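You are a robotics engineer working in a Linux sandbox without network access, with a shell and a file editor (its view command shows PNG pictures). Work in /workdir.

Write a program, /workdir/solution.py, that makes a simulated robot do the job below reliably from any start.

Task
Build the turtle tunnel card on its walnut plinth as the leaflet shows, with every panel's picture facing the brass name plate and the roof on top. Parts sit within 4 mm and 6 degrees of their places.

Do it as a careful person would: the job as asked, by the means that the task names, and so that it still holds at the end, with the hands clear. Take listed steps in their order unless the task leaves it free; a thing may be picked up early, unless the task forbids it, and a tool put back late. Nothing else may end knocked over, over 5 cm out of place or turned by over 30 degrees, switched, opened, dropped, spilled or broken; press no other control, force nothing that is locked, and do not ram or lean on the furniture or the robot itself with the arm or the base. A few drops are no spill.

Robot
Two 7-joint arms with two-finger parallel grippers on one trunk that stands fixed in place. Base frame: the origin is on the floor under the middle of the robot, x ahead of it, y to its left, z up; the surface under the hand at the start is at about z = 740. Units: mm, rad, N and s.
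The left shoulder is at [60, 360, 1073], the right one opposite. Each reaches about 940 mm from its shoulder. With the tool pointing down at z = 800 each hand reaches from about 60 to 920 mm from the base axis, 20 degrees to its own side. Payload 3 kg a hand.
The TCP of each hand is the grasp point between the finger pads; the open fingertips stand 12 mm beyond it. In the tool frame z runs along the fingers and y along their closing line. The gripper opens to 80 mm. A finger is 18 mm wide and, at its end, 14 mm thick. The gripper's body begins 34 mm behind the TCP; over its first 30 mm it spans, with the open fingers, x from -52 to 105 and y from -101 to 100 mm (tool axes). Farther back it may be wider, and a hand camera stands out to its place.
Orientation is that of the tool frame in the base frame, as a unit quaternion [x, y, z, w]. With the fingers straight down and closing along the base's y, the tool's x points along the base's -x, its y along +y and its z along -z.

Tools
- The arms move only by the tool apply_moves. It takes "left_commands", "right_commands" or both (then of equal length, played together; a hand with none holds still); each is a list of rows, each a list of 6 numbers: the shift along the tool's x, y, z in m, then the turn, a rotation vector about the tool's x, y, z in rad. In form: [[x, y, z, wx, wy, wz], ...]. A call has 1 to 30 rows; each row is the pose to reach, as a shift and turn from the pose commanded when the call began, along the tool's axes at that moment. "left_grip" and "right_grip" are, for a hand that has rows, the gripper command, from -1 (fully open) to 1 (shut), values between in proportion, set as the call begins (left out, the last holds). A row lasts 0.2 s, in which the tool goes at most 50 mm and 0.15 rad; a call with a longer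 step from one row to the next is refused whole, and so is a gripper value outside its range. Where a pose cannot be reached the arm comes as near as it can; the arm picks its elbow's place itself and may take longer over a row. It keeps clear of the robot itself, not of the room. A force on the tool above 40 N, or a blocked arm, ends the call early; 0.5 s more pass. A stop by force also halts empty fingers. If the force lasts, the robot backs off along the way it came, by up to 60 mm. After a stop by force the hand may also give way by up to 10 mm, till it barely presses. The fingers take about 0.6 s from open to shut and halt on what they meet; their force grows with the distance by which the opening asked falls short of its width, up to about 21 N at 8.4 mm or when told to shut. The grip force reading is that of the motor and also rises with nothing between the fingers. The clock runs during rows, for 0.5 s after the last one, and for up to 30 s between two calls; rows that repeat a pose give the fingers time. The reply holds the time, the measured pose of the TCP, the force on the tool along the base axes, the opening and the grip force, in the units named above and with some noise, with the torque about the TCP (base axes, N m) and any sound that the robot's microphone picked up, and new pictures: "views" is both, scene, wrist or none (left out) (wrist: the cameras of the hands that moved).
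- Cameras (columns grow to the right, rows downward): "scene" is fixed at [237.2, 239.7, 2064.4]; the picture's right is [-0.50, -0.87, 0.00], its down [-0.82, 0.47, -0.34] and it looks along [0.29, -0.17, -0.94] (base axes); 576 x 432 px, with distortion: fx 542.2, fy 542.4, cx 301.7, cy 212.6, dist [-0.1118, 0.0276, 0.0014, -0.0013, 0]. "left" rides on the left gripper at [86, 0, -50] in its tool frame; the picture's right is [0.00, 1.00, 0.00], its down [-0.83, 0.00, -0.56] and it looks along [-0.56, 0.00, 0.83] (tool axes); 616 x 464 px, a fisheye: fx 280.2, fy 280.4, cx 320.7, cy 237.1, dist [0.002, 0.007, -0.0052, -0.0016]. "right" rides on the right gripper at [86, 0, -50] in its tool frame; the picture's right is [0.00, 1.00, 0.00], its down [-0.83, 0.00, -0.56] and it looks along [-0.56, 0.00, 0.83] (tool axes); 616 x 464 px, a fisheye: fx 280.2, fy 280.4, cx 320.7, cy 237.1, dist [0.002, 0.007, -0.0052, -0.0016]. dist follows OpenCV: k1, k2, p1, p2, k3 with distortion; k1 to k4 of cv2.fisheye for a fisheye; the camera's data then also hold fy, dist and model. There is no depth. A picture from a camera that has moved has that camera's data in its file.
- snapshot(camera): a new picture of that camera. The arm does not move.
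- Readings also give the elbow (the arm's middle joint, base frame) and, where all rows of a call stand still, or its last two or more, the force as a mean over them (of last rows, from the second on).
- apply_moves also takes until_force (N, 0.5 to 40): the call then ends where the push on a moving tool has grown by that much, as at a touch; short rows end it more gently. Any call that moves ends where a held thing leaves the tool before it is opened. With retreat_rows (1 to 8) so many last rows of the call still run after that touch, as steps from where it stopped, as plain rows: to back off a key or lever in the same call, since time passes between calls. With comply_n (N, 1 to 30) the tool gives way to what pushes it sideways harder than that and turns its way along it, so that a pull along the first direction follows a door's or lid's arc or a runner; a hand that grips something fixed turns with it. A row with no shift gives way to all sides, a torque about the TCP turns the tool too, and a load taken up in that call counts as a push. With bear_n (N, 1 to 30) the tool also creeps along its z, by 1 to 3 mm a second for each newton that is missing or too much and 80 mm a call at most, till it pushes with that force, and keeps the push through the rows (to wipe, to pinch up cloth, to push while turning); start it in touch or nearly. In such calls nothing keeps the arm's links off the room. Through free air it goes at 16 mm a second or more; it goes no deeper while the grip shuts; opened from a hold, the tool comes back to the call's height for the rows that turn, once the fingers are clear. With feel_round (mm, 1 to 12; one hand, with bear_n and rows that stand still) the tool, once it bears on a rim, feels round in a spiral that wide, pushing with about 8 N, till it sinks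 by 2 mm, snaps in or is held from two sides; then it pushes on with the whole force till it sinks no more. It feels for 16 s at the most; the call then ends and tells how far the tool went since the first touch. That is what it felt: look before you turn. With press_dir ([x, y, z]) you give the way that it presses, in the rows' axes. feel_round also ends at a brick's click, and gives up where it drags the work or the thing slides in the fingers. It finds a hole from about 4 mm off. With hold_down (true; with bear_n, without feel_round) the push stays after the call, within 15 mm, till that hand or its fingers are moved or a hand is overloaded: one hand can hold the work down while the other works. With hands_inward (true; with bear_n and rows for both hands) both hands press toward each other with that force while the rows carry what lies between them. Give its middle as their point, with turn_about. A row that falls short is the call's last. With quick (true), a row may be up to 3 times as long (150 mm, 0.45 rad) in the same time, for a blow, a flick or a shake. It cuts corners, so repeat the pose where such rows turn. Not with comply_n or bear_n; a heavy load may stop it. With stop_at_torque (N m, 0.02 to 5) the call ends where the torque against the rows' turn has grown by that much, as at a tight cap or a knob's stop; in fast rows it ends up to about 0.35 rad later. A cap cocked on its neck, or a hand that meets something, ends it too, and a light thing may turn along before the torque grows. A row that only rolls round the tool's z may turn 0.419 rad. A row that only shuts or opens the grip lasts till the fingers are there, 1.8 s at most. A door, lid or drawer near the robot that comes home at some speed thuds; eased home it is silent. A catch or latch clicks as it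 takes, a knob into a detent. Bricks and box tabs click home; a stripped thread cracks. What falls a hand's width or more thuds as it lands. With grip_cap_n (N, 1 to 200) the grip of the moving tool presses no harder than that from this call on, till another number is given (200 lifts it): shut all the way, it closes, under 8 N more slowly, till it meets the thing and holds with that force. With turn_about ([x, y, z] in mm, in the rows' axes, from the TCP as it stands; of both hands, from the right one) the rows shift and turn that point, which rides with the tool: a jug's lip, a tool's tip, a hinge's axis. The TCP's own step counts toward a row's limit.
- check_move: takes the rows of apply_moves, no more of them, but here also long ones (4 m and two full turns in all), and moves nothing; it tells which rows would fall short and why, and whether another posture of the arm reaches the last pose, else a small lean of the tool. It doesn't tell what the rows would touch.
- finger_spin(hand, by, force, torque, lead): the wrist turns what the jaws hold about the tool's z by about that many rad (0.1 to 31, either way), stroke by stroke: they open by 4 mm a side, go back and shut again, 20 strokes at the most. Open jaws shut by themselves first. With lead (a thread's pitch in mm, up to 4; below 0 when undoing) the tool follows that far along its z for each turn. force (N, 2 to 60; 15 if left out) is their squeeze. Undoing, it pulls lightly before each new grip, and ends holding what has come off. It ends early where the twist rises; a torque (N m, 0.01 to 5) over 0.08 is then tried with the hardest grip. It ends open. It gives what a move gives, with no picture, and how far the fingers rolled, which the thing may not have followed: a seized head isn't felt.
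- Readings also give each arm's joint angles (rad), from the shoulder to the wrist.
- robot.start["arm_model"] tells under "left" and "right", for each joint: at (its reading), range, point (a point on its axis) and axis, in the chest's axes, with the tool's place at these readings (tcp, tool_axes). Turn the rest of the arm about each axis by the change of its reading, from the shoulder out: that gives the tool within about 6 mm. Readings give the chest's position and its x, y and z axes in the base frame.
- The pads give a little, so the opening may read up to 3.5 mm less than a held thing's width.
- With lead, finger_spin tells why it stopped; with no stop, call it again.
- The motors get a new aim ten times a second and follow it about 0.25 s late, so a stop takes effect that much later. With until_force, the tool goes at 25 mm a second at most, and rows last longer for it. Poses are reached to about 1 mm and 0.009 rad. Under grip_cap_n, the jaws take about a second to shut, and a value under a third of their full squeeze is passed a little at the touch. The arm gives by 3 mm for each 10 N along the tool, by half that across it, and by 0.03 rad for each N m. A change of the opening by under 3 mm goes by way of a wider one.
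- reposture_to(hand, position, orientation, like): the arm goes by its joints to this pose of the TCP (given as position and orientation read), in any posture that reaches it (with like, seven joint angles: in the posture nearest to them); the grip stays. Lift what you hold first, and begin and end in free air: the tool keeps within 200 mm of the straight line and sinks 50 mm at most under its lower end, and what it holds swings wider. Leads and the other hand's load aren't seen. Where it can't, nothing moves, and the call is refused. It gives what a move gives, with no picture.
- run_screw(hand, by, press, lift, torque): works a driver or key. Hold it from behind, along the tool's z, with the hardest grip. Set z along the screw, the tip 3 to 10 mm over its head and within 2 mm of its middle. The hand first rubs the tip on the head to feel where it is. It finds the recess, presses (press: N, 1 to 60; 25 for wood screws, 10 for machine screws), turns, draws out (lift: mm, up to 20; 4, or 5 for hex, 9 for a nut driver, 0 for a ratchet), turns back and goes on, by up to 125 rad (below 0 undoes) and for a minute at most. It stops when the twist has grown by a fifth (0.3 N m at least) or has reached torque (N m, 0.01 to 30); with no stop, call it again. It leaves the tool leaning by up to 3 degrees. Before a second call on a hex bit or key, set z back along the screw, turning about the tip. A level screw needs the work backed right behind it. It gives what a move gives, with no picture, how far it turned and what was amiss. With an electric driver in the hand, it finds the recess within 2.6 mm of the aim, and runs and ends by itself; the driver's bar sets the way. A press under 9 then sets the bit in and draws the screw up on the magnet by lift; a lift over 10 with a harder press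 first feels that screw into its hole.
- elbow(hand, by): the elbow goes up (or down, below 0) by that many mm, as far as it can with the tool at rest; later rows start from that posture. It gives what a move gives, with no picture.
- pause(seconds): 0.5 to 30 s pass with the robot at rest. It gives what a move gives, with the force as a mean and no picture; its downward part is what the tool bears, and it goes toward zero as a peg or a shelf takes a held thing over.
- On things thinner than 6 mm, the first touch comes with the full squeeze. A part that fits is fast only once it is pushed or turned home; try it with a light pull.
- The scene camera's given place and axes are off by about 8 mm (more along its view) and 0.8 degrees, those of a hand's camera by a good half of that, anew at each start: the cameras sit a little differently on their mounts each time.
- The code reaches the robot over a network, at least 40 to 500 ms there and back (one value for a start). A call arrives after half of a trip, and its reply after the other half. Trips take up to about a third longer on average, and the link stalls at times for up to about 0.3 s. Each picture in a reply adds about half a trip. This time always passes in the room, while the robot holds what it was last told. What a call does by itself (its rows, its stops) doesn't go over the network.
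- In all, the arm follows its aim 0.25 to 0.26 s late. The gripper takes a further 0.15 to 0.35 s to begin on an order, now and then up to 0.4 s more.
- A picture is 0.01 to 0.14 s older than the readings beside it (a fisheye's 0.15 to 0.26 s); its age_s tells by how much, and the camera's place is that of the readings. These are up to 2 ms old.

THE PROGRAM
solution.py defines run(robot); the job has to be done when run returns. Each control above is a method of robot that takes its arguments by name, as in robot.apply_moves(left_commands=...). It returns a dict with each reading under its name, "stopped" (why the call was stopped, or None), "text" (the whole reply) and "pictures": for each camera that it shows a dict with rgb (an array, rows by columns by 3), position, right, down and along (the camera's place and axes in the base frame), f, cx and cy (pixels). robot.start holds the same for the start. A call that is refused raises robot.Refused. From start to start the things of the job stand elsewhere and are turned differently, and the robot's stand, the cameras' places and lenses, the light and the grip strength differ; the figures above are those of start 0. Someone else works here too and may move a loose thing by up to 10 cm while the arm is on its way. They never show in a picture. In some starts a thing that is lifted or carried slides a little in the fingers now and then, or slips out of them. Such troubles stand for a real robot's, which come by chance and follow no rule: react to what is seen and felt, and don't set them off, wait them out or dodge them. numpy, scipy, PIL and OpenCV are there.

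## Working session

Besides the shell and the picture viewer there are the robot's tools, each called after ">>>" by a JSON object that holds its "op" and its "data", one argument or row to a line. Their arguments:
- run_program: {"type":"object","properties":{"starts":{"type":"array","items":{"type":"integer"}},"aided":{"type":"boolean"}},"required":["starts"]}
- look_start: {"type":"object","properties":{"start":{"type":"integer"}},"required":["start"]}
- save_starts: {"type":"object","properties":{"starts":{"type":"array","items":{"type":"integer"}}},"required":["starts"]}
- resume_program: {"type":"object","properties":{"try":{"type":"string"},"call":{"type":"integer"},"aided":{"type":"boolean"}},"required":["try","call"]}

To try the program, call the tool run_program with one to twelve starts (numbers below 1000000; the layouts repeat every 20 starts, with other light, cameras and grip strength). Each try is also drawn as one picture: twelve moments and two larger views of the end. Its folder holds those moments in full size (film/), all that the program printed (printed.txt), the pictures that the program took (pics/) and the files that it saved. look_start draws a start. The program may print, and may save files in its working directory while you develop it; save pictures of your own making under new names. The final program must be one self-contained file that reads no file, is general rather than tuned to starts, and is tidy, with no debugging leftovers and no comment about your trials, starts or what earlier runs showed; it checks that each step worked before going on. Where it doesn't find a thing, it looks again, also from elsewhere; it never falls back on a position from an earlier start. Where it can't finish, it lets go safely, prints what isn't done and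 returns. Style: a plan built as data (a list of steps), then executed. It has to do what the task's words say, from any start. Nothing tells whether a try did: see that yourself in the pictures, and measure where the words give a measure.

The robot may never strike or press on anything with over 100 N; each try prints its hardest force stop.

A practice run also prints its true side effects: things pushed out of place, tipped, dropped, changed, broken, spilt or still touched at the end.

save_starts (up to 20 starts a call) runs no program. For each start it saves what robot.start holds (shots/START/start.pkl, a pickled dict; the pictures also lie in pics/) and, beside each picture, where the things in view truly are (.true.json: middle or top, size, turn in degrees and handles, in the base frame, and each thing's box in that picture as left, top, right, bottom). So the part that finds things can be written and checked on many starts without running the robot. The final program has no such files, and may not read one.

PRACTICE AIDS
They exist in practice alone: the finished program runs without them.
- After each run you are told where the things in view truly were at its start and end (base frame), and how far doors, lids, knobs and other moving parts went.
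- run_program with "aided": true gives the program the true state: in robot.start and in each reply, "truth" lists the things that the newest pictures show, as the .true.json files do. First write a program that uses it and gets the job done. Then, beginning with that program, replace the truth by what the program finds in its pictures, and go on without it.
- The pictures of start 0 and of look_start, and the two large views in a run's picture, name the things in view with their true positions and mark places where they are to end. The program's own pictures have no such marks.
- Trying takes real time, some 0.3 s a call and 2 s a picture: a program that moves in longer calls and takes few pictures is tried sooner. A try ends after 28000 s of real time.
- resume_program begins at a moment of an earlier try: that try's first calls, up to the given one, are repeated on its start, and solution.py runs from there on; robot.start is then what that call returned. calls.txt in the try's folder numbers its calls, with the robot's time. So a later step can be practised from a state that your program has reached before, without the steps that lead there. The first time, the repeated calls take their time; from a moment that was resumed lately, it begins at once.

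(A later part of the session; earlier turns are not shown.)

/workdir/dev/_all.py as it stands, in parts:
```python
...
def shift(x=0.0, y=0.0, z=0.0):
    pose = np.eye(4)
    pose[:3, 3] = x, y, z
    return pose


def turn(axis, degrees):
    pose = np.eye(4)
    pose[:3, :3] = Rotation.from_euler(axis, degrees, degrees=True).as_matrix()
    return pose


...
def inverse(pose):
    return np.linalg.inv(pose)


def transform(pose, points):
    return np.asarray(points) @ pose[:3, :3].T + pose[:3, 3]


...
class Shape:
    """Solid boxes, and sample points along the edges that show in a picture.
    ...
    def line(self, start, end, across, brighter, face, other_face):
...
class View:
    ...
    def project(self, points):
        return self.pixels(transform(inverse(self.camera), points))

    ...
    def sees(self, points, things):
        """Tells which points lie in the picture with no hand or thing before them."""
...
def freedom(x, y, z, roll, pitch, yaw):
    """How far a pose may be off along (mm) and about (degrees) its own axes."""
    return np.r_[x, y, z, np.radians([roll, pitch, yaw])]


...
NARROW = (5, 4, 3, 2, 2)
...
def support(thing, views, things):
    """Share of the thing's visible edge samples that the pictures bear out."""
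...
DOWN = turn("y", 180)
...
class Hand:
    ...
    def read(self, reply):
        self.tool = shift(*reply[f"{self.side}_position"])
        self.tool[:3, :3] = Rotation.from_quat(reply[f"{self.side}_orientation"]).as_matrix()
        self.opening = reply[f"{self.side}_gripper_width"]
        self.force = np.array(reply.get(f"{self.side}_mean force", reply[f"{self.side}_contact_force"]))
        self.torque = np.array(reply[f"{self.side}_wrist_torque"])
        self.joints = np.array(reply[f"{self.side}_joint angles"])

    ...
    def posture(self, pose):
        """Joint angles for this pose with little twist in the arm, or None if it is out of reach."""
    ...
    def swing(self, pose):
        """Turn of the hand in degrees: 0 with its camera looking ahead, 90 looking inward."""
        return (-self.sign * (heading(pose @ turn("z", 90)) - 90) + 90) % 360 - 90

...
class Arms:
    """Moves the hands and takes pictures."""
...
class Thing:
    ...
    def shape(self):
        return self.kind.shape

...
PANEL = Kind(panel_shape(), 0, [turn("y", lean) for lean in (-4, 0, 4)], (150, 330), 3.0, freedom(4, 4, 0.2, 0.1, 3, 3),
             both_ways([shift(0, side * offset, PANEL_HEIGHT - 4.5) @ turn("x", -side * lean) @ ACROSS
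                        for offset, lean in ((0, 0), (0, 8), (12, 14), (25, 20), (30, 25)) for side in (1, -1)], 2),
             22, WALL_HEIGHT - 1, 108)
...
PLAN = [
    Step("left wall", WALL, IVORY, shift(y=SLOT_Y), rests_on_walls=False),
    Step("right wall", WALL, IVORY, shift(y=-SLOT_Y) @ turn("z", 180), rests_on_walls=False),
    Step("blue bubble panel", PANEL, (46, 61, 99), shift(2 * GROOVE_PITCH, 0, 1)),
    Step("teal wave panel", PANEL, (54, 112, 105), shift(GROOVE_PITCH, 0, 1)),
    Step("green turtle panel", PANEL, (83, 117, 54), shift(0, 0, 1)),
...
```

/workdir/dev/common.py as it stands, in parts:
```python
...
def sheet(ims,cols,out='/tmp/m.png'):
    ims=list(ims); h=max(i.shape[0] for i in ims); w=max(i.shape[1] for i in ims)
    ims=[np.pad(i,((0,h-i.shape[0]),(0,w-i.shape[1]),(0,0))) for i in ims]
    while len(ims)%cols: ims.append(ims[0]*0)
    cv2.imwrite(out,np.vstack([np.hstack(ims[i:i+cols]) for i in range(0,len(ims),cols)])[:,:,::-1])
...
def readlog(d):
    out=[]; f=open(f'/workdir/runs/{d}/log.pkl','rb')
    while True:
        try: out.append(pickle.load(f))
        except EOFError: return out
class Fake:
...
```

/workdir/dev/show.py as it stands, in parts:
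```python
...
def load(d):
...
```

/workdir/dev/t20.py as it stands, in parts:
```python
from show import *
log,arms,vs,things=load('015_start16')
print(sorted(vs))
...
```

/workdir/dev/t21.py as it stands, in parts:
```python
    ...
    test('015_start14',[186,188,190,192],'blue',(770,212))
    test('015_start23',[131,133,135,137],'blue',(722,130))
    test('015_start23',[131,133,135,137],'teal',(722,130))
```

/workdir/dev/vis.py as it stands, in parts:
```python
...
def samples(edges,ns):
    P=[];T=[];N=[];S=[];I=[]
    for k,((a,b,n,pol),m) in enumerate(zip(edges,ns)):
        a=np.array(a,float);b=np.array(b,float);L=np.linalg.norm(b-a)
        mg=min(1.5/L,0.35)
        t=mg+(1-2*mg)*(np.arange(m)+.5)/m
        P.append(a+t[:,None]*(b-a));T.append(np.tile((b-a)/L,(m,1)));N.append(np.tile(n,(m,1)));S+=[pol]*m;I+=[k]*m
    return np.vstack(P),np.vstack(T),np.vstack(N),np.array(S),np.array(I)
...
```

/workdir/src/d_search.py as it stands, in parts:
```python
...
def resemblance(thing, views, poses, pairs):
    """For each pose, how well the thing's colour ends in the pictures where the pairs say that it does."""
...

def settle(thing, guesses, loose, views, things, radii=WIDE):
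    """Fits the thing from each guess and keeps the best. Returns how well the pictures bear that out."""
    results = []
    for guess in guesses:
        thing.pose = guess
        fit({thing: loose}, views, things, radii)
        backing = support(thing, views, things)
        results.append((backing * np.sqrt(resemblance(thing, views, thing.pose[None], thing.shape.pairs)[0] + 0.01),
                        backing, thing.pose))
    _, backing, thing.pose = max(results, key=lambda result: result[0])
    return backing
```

View /tmp/m.png

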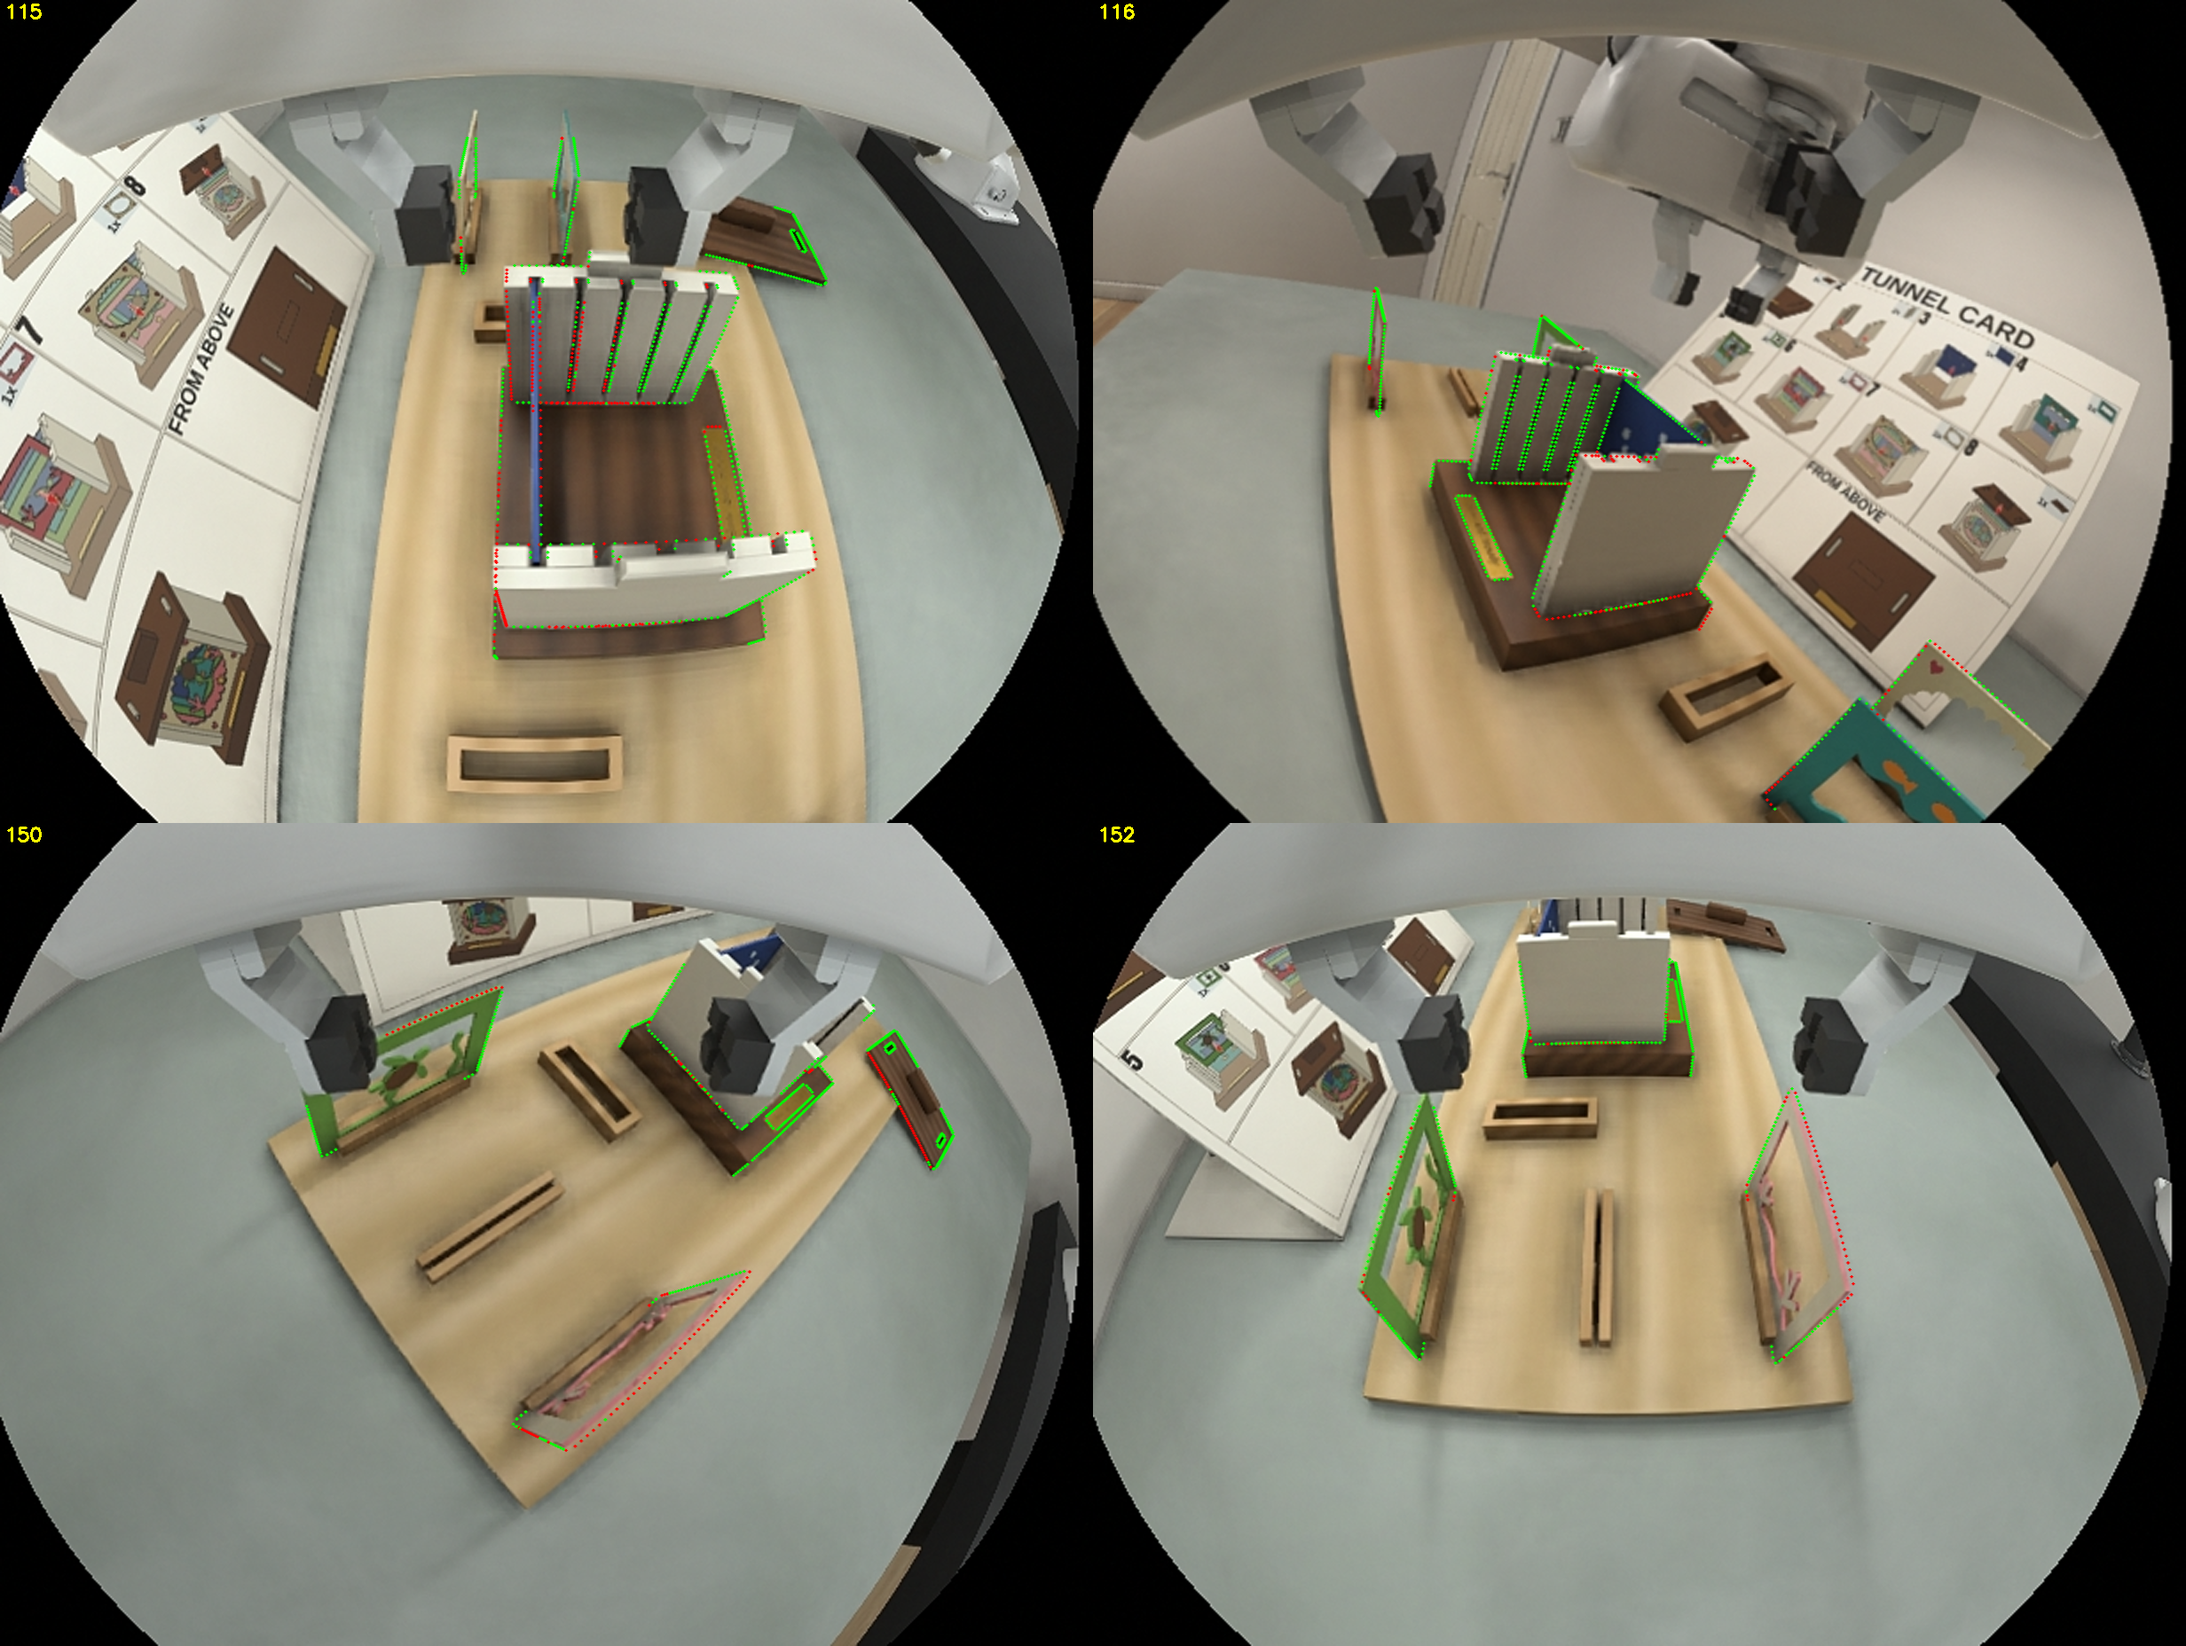

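```bash
cd /workdir; python - <<'E'
p='src/d_search.py'; s=open(p).read()
i=s.index('def settle(')
s=s[:i]+'''def colour_match(thing, views, things):
    """The resemblance of the thing as it stands, counting only what the cameras can see of it."""
    total = count = 0
    for view in views:
        pairs = thing.shape.pairs
        pairs = pairs[view.sees(transform(thing.pose, pairs[:, 0]), [each for each in things if each is not thing])]
        if len(pairs):
            total += len(pairs) * resemblance(thing, [view], thing.pose[None], pairs)[0]
            count += len(pairs)
    return total / max(count, 6)


'''+s[i:]
open(p,'w').write(s)
E
cd dev; cat > t22.py <<'E'
from show import *
import warnings; warnings.simplefilter('ignore')
def rep(t,v,th): return f'{t.name[:5]} {support(t,v,th):.2f}/{colour_match(t,v,th):.2f}'
log,arms,vs,things=load('015_start23')
for calls,P in (([131,133,135,137],None),([124,129],None),([148,150,152,154],shift(43.12,-96.06,-23.54)@turn('z',-9))):
    views=[vs[c] for c in calls]; th=things(calls[0]); pl=th[0]; part=th[3]
    g=pl.pose@(PLAN[2].place if P is None else P)
    b=settle(part,[g],PANEL.slack,views,th,NARROW); print(calls,rep(part,views,th))
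for run in ('015_start16','015_start18','015_start24','014_start12','015_start20','015_start21','015_start22'):
    log,arms,vs,things=load(run); keys=sorted(vs); th=things(keys[14])
    wide=[vs[k] for k in keys[:2]+keys[6:8]+keys[12:14]]
    print(run,'survey',[rep(t,wide,th) for t in th if t.pose is not None])
    k=keys[14:]; o=[];o2=[];o3=[]
    if len(k)!=64: print(len(k)); continue
    for j in range(8):
        kk=k[8*j:8*j+8]; th=things(kk[1]+1); o.append(rep(th[j+1],[vs[kk[0]],vs[kk[1]]],th))
        th=things(kk[7]+1); v=[vs[kk[6]],vs[kk[7]]]; o2.append(rep(th[j+1],v,th))
        if j<7:
            p=th[j+2]; settle(p,[th[0].pose@PLAN[j+1].place],freedom(1,1,1,1,1,1),v,th,NARROW); o3.append(rep(p,v,th))
    print('   take',o); print('   placed',o2); print('   absent',o3)
E
python t22.py
```

```text
[131, 133, 135, 137] blue  0.63/0.37
[124, 129] blue  1.00/0.60
[148, 150, 152, 154] blue  0.63/0.25
015_start16 survey ['plint 0.93/0.86', 'left  0.70/0.39', 'right 0.91/0.45', 'blue  0.87/0.72', 'teal  0.83/0.66', 'green 0.89/0.74', 'pink  0.70/0.42', 'cream 0.86/0.50', 'roof 0.80/0.70']
   take ['left  0.95/0.35', 'right 0.94/0.47', 'blue  0.89/0.75', 'teal  0.88/0.68', 'green 0.93/0.76', 'pink  0.86/0.68', 'cream 0.85/0.63', 'roof 0.86/0.71']
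   placed ['left  0.80/0.55', 'right 0.95/0.58', 'blue  0.48/0.39', 'teal  0.65/0.36', 'green 0.57/0.44', 'pink  0.50/0.52', 'cream 0.63/0.80', 'roof 0.72/0.59']
   absent ['right 0.16/0.22', 'blue  0.54/0.00', 'teal  0.10/0.04', 'green 0.22/0.04', 'pink  0.41/0.05', 'cream 0.58/0.10', 'roof 0.09/0.14']
015_start18 survey ['plint 0.95/0.84', 'left  0.78/0.49', 'right 0.92/0.49', 'blue  0.97/0.55', 'teal  0.90/0.56', 'green 0.99/0.77', 'pink  0.78/0.40', 'cream 0.89/0.56', 'roof 0.76/0.79']
   take ['left  0.88/0.44', 'right 0.94/0.47', 'blue  0.92/0.64', 'teal  0.94/0.62', 'green 0.87/0.76', 'pink  0.81/0.70', 'cream 0.84/0.56', 'roof 0.61/0.79']
   placed ['left  0.96/0.57', 'right 0.93/0.66', 'blue  0.63/0.34', 'teal  0.35/0.44', 'green 0.55/0.45', 'pink  0.76/0.48', 'cream 0.15/0.47', 'roof 0.86/0.72']
   absent ['right 0.19/0.16', 'blue  0.39/0.00', 'teal  0.09/0.05', 'green 0.27/0.03', 'pink  0.36/0.04', 'cream 0.56/0.14', 'roof 0.21/0.23']
015_start24 survey ['plint 0.92/0.84', 'left  0.93/0.44', 'right 0.91/0.50', 'blue  0.98/0.65', 'teal  0.93/0.57', 'green 0.99/0.79', 'pink  0.76/0.43', 'cream 0.94/0.56', 'roof 0.75/0.88']
66
014_start12 survey ['plint 0.75/0.84', 'left  0.82/0.46', 'right 0.89/0.45', 'blue  0.79/0.59', 'teal  0.92/0.63', 'green 0.72/0.76', 'pink  0.71/0.41', 'cream 0.83/0.55', 'roof 0.75/0.77']
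72
015_start20 survey ['plint 0.94/0.80', 'left  0.92/0.43', 'right 0.93/0.45', 'blue  0.95/0.58', 'teal  0.88/0.64', 'green 0.98/0.73', 'pink  0.85/0.46', 'cream 0.92/0.60', 'roof 0.84/0.81']
   take ['left  0.93/0.37', 'right 0.94/0.43', 'blue  0.96/0.70', 'teal  0.89/0.73', 'green 0.86/0.73', 'pink  0.80/0.69', 'cream 0.85/0.60', 'roof 0.78/0.62']
   placed ['left  0.95/0.56', 'right 0.53/0.57', 'blue  0.29/0.33', 'teal  0.96/0.41', 'green 0.32/0.65', 'pink  0.14/0.75', 'cream 0.68/0.78', 'roof 0.68/0.68']
   absent ['right 0.23/0.24', 'blue  0.43/0.00', 'teal  0.12/0.05', 'green 0.20/0.04', 'pink  0.41/0.07', 'cream 0.58/0.08', 'roof 0.15/0.19']
015_start21 survey ['plint 0.95/0.81', 'left  0.92/0.47', 'right 0.94/0.45', 'blue  0.97/0.61', 'teal  0.86/0.69', 'green 0.98/0.76', 'pink  0.86/0.46', 'cream 0.88/0.54', 'roof 0.85/0.84']
   take ['left  0.95/0.42', 'right 0.92/0.45', 'blue  0.97/0.74', 'teal  0.91/0.72', 'green 0.91/0.72', 'pink  0.82/0.73', 'cream 0.93/0.60', 'roof 0.88/0.87']
   placed ['left  0.87/0.56', 'right 0.94/0.62', 'blue  0.98/0.37', 'teal  0.68/0.44', 'green 0.93/0.46', 'pink  0.68/0.46', 'cream 0.67/0.45', 'roof 0.66/0.64']
   absent ['right 0.25/0.21', 'blue  0.54/0.00', 'teal  0.21/0.09', 'green 0.27/0.04', 'pink  0.44/0.06', 'cream 0.56/0.20', 'roof 0.16/0.20']
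015_start22 survey ['plint 0.95/0.82', 'left  0.94/0.46', 'right 0.91/0.49', 'blue  0.97/0.71', 'teal  0.93/0.70', 'green 0.99/0.80', 'pink  0.84/0.46', 'cream 0.92/0.59', 'roof 0.83/0.74']
   take ['left  0.95/0.38', 'right 0.97/0.40', 'blue  0.97/0.78', 'teal  0.93/0.71', 'green 0.76/0.80', 'pink  0.83/0.77', 'cream 0.83/0.64', 'roof 0.88/0.69']
   placed ['left  0.93/0.54', 'right 0.97/0.59', 'blue  0.54/0.21', 'teal  0.74/0.39', 'green 0.52/0.45', 'pink  0.60/0.49', 'cream 0.43/0.43', 'roof 0.64/0.66']
   absent ['right 0.26/0.20', 'blue  0.56/0.00', 'teal  0.16/0.07', 'green 0.29/0.03', 'pink  0.42/0.05', 'cream 0.65/0.13', 'roof 0.18/0.18']
```

```bash
cd /workdir/dev; cat > t23.py <<'E'
from show import *
log=readlog('015_start14'); arms=Arms(Fake(log[0][2])); L,R=arms.hands
print(L.limits.T)
for x,z,yaw,tilt in product((400,470),(974,),(-30,0,30),(50,)):
  for G,T in ((L,R),):
    s=G.sign
    offer=shift(x,s*25,z)@turn('z',s*yaw)@turn('x',-s*tilt)@turn('z',-s*90)@DOWN
    print(x,z,yaw,tilt,'giver',G.posture(offer))
    for half in (0,180):
        flat=turn('z',half)@turn('y',80); flat[:3,3]=(0,48,57)
        part=offer@inverse(flat)
        for g,w in PANEL.grips[:2]:
            if T.swing(g)<135 and T.swing(g)>0:
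                P=part@g; print('     taker',half,round(T.swing(P)),P[:3,3],T.posture(P),T.posture(P@shift(z=-60)) is not None)
E
python t23.py
```

```text
[[-2.86 -1.73 -2.86  0.1  -2.86 -0.58 -3.65]
 [ 2.86  1.73  2.86  3.04  2.86  3.12  2.08]]
400 974 -30 50 giver [ 0.52  0.   -0.    2.43  1.07  1.06 -2.3 ]
     taker 0 -30 [351.34  36.73 985.89] [ 0.91 -0.09  0.09  2.45  2.69  0.1  -1.15] True
     taker 180 150 [434.48 -11.27 985.89] None False
400 974 0 50 giver [ 0.68 -0.14 -0.02  2.61  1.52  0.65 -2.2 ]
     taker 0 0 [352.    10.83 985.89] [ 0.86 -0.2  -0.02  2.65  1.62  0.53 -0.59] True
     taker 180 180 [448.    10.83 985.89] None False
400 974 30 50 giver [ 0.8  -0.13  0.05  2.56  2.32  0.22 -2.46]
     taker 0 30 [365.52 -11.27 985.89] [ 0.61 -0.08 -0.01  2.5   1.1   1.03 -0.69] True
     taker 180 210 [448.66  36.73 985.89] None False
470 974 -30 50 giver [ 0.42  0.16  0.02  2.22  1.    1.13 -2.28]
     taker 0 -30 [421.34  36.73 985.89] [ 0.91  0.01 -0.    2.36  2.32  0.14 -0.85] True
     taker 180 150 [504.48 -11.27 985.89] None False
470 974 0 50 giver [ 0.55  0.02  0.    2.43  1.42  0.72 -2.17]
     taker 0 0 [422.    10.83 985.89] [ 0.71 -0.06 -0.01  2.49  1.5   0.63 -0.56] True
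     taker 180 180 [518.    10.83 985.89] None False
470 974 30 50 giver [ 0.73 -0.    0.    2.44  2.08  0.28 -2.3 ]
     taker 0 30 [435.52 -11.27 985.89] [ 0.49  0.08  0.01  2.3   1.03  1.1  -0.68] True
     taker 180 210 [518.66  36.73 985.89] None False
```

```bash
cd /workdir/dev; cat > t23.py <<'E'
from show import *
log=readlog('015_start14'); arms=Arms(Fake(log[0][2])); L,R=arms.hands
print(R.limits.T)
def marg(h,j): return None if j is None else (round(float(np.min(np.r_[j-h.limits[:,0],h.limits[:,1]-j])),2),j)
for x,z,yaw,tilt in product((500,),(974,),(45,65,85),(65,80,90)):
  for G,T in ((L,R),(R,L)):
    s=G.sign
    offer=shift(x,s*20,z)@turn('z',-s*yaw)@turn('y',-tilt)@DOWN
    o=[marg(G,G.posture(offer))]
    for half in (0,180):
        flat=turn('z',half)@turn('y',80); flat[:3,3]=(0,48,57)
        part=offer@inverse(flat)
        for g,w in PANEL.grips[:2]:
            if T.swing(g)<135 and T.swing(g)>0:
                P=part@g; o.append(marg(T,T.posture(P)))
    print(yaw,tilt,G.side[0],*o)
E
python t23.py
```

```text
[[-2.86 -1.73 -2.86  0.1  -2.86 -0.58 -3.65]
 [ 2.86  1.73  2.86  3.04  2.86  3.12  2.08]]
45 65 l None (0.93, array([ 0.5 ,  0.16,  0.02,  2.11,  0.65,  1.15, -0.63])) None
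45 65 r None (1.29, array([ 0.51,  0.42,  0.04,  1.74,  0.62,  1.22, -0.53])) None
45 80 l None (0.87, array([ 0.59,  0.09,  0.01,  2.17,  0.41,  0.99, -0.43])) (0.14, array([ 0.6 ,  0.36,  0.02,  1.8 ,  0.38,  1.07, -3.5 ]))
45 80 r None (1.24, array([ 0.6 ,  0.36,  0.02,  1.8 ,  0.38,  1.08, -0.36])) None
45 90 l None (0.84, array([ 0.65,  0.07,  0.  ,  2.2 ,  0.22,  0.91, -0.27])) (0.28, array([ 0.66,  0.33,  0.01,  1.83,  0.2 ,  1.01, -3.37]))
45 90 r None (1.21, array([ 0.66,  0.33,  0.01,  1.83,  0.2 ,  1.01, -0.22])) (0.24, array([ 0.65,  0.07,  0.  ,  2.2 ,  0.22,  0.91, -3.41]))
65 65 l (0.6, array([ 0.58,  0.05,  0.  ,  2.44,  2.22,  0.64, -2.58])) (0.76, array([ 0.56,  0.05,  0.01,  2.28,  0.81,  0.9 , -0.42])) (0.16, array([ 0.5 ,  0.31,  0.04,  1.93,  0.74,  0.98, -3.49]))
65 65 r (0.6, array([ 0.58,  0.05,  0.  ,  2.44,  2.22,  0.64, -2.58])) (1.11, array([ 0.5 ,  0.31,  0.04,  1.93,  0.74,  0.98, -0.35])) None
65 80 l (0.49, array([ 0.49,  0.09,  0.01,  2.51,  2.37,  0.98, -2.77])) (0.76, array([ 0.64,  0.03,  0.  ,  2.27,  0.48,  0.82, -0.12])) (0.41, array([ 0.58,  0.29,  0.02,  1.92,  0.43,  0.92, -3.23]))
65 80 r (0.49, array([ 0.49,  0.09,  0.01,  2.52,  2.37,  0.98, -2.77])) (1.12, array([ 0.58,  0.29,  0.02,  1.92,  0.43,  0.92, -0.09])) (0.39, array([ 0.64,  0.04,  0.  ,  2.27,  0.48,  0.82, -3.26]))
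65 90 l (0.45, array([ 0.44,  0.16,  0.02,  2.55,  2.42,  1.23, -2.86])) (0.79, array([0.69, 0.04, 0.  , 2.25, 0.23, 0.82, 0.1 ])) (0.59, array([ 0.64,  0.3 ,  0.01,  1.9 ,  0.21,  0.92, -3.05]))
65 90 r (0.45, array([ 0.44,  0.16,  0.02,  2.55,  2.42,  1.23, -2.86])) (1.14, array([0.64, 0.3 , 0.01, 1.89, 0.21, 0.92, 0.09])) (0.61, array([ 0.69,  0.04,  0.  ,  2.25,  0.23,  0.82, -3.04]))
85 65 l (0.65, array([ 0.46,  0.11,  0.01,  2.39,  1.73,  0.89, -2.43])) (0.65, array([ 0.67, -0.01, -0.  ,  2.39,  0.96,  0.62, -0.18])) (0.35, array([ 0.53,  0.21,  0.03,  2.1 ,  0.86,  0.72, -3.3 ]))
85 65 r (0.65, array([ 0.45,  0.11,  0.01,  2.39,  1.73,  0.89, -2.43])) (0.94, array([ 0.53,  0.21,  0.03,  2.1 ,  0.86,  0.72, -0.16])) (0.33, array([ 0.68, -0.01, -0.  ,  2.39,  0.96,  0.62, -3.32]))
85 80 l (0.63, array([ 0.36,  0.18,  0.02,  2.41,  1.89,  1.17, -2.61])) (0.7, array([0.71, 0.01, 0.  , 2.34, 0.48, 0.64, 0.25])) (0.71, array([ 0.58,  0.22,  0.02,  2.04,  0.45,  0.75, -2.94]))
85 80 r (0.63, array([ 0.36,  0.18,  0.02,  2.41,  1.89,  1.17, -2.62])) (1.0, array([0.58, 0.23, 0.02, 2.04, 0.44, 0.75, 0.21])) (0.7, array([ 0.71,  0.01,  0.  ,  2.34,  0.48,  0.64, -2.89]))
85 90 l (0.63, array([ 0.31,  0.26,  0.04,  2.41,  1.95,  1.37, -2.71])) (0.76, array([0.73, 0.03, 0.  , 2.28, 0.21, 0.74, 0.5 ])) (0.92, array([ 0.62,  0.25,  0.01,  1.98,  0.2 ,  0.83, -2.72]))
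85 90 r (0.63, array([ 0.3 ,  0.26,  0.04,  2.41,  1.95,  1.37, -2.71])) (1.06, array([0.62, 0.25, 0.01, 1.97, 0.2 , 0.83, 0.42])) (0.76, array([ 0.73,  0.03,  0.  ,  2.27,  0.21,  0.74, -2.64]))
```

```bash
cd /workdir/dev; cat > t24.py <<'E'
from show import *
log,arms,vs,things=load('015_start16')
ims=[]
for i in (48,51,105,136):
    v=vs[i]; k=1-arms.hands.index(v.hand); T=v.tools[k]
    if k!=0 and i!=136: pass
    im=cv2.resize(v.picture['rgb'],None,fx=2,fy=2,interpolation=cv2.INTER_CUBIC)
    for box,col in (([(-52,-101,-64),(105,101,-34)],(255,0,0)),([(-32,-101,-64),(32,101,-34)],(0,255,0))):
        s=Shape().box(*box)
        for u in v.project(transform(T,s.samples[:,:3])): cv2.circle(im,tuple(np.round((u+.5)*2-.5).astype(int)),1,col,-1)
    ims.append(np.ascontiguousarray(im[::-1,::-1][:560,250:1150]))
sheet(ims,2)
E
python t24.py
```

```text
(no output)
```

View /tmp/m.png

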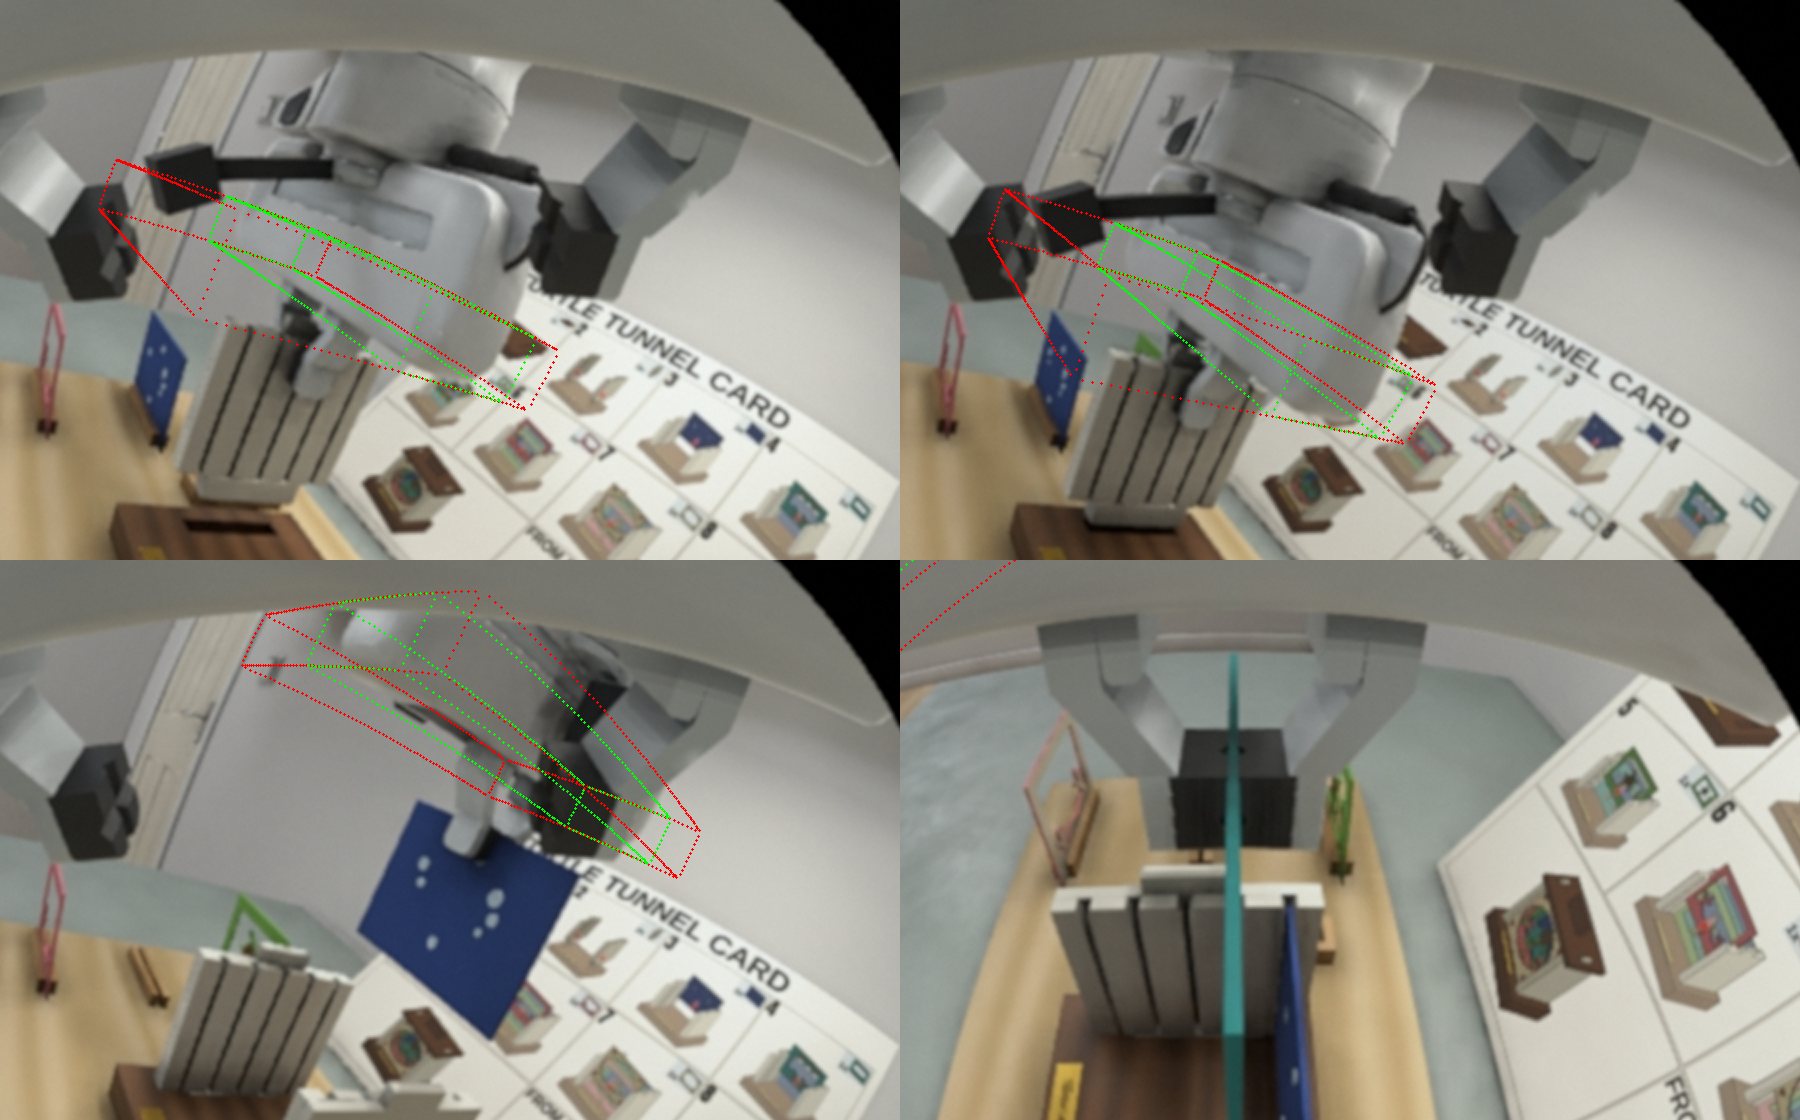

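```bash
cd /workdir/dev; cat > t25.py <<'E'
from show import *
log,arms,vs,things=load('015_start16')
ims=[]
for i,k,y in ((48,1,-6),(51,1,-6),(75,2,-6),(78,2,-6)):
    P=things(i+2)[k].pose
    xx,zz=np.meshgrid(np.arange(-56,56,0.2),np.arange(98,-22,-0.2))
    px=vs[i].project(transform(P,np.c_[xx.ravel(),np.full(xx.size,y),zz.ravel()])).reshape(*xx.shape,2).astype(np.float32)
    im=cv2.remap(vs[i].picture['rgb'],px,None,cv2.INTER_CUBIC)
    for x in (-30,30): cv2.line(im,(int((x+56)*5),560),(int((x+56)*5),600),(255,0,0))
    cv2.line(im,(0,int(113*5)),(100,113*5),(255,0,0)); ims.append(im)
sheet(ims,4)
E
python t25.py
```

```text
(no output)
```

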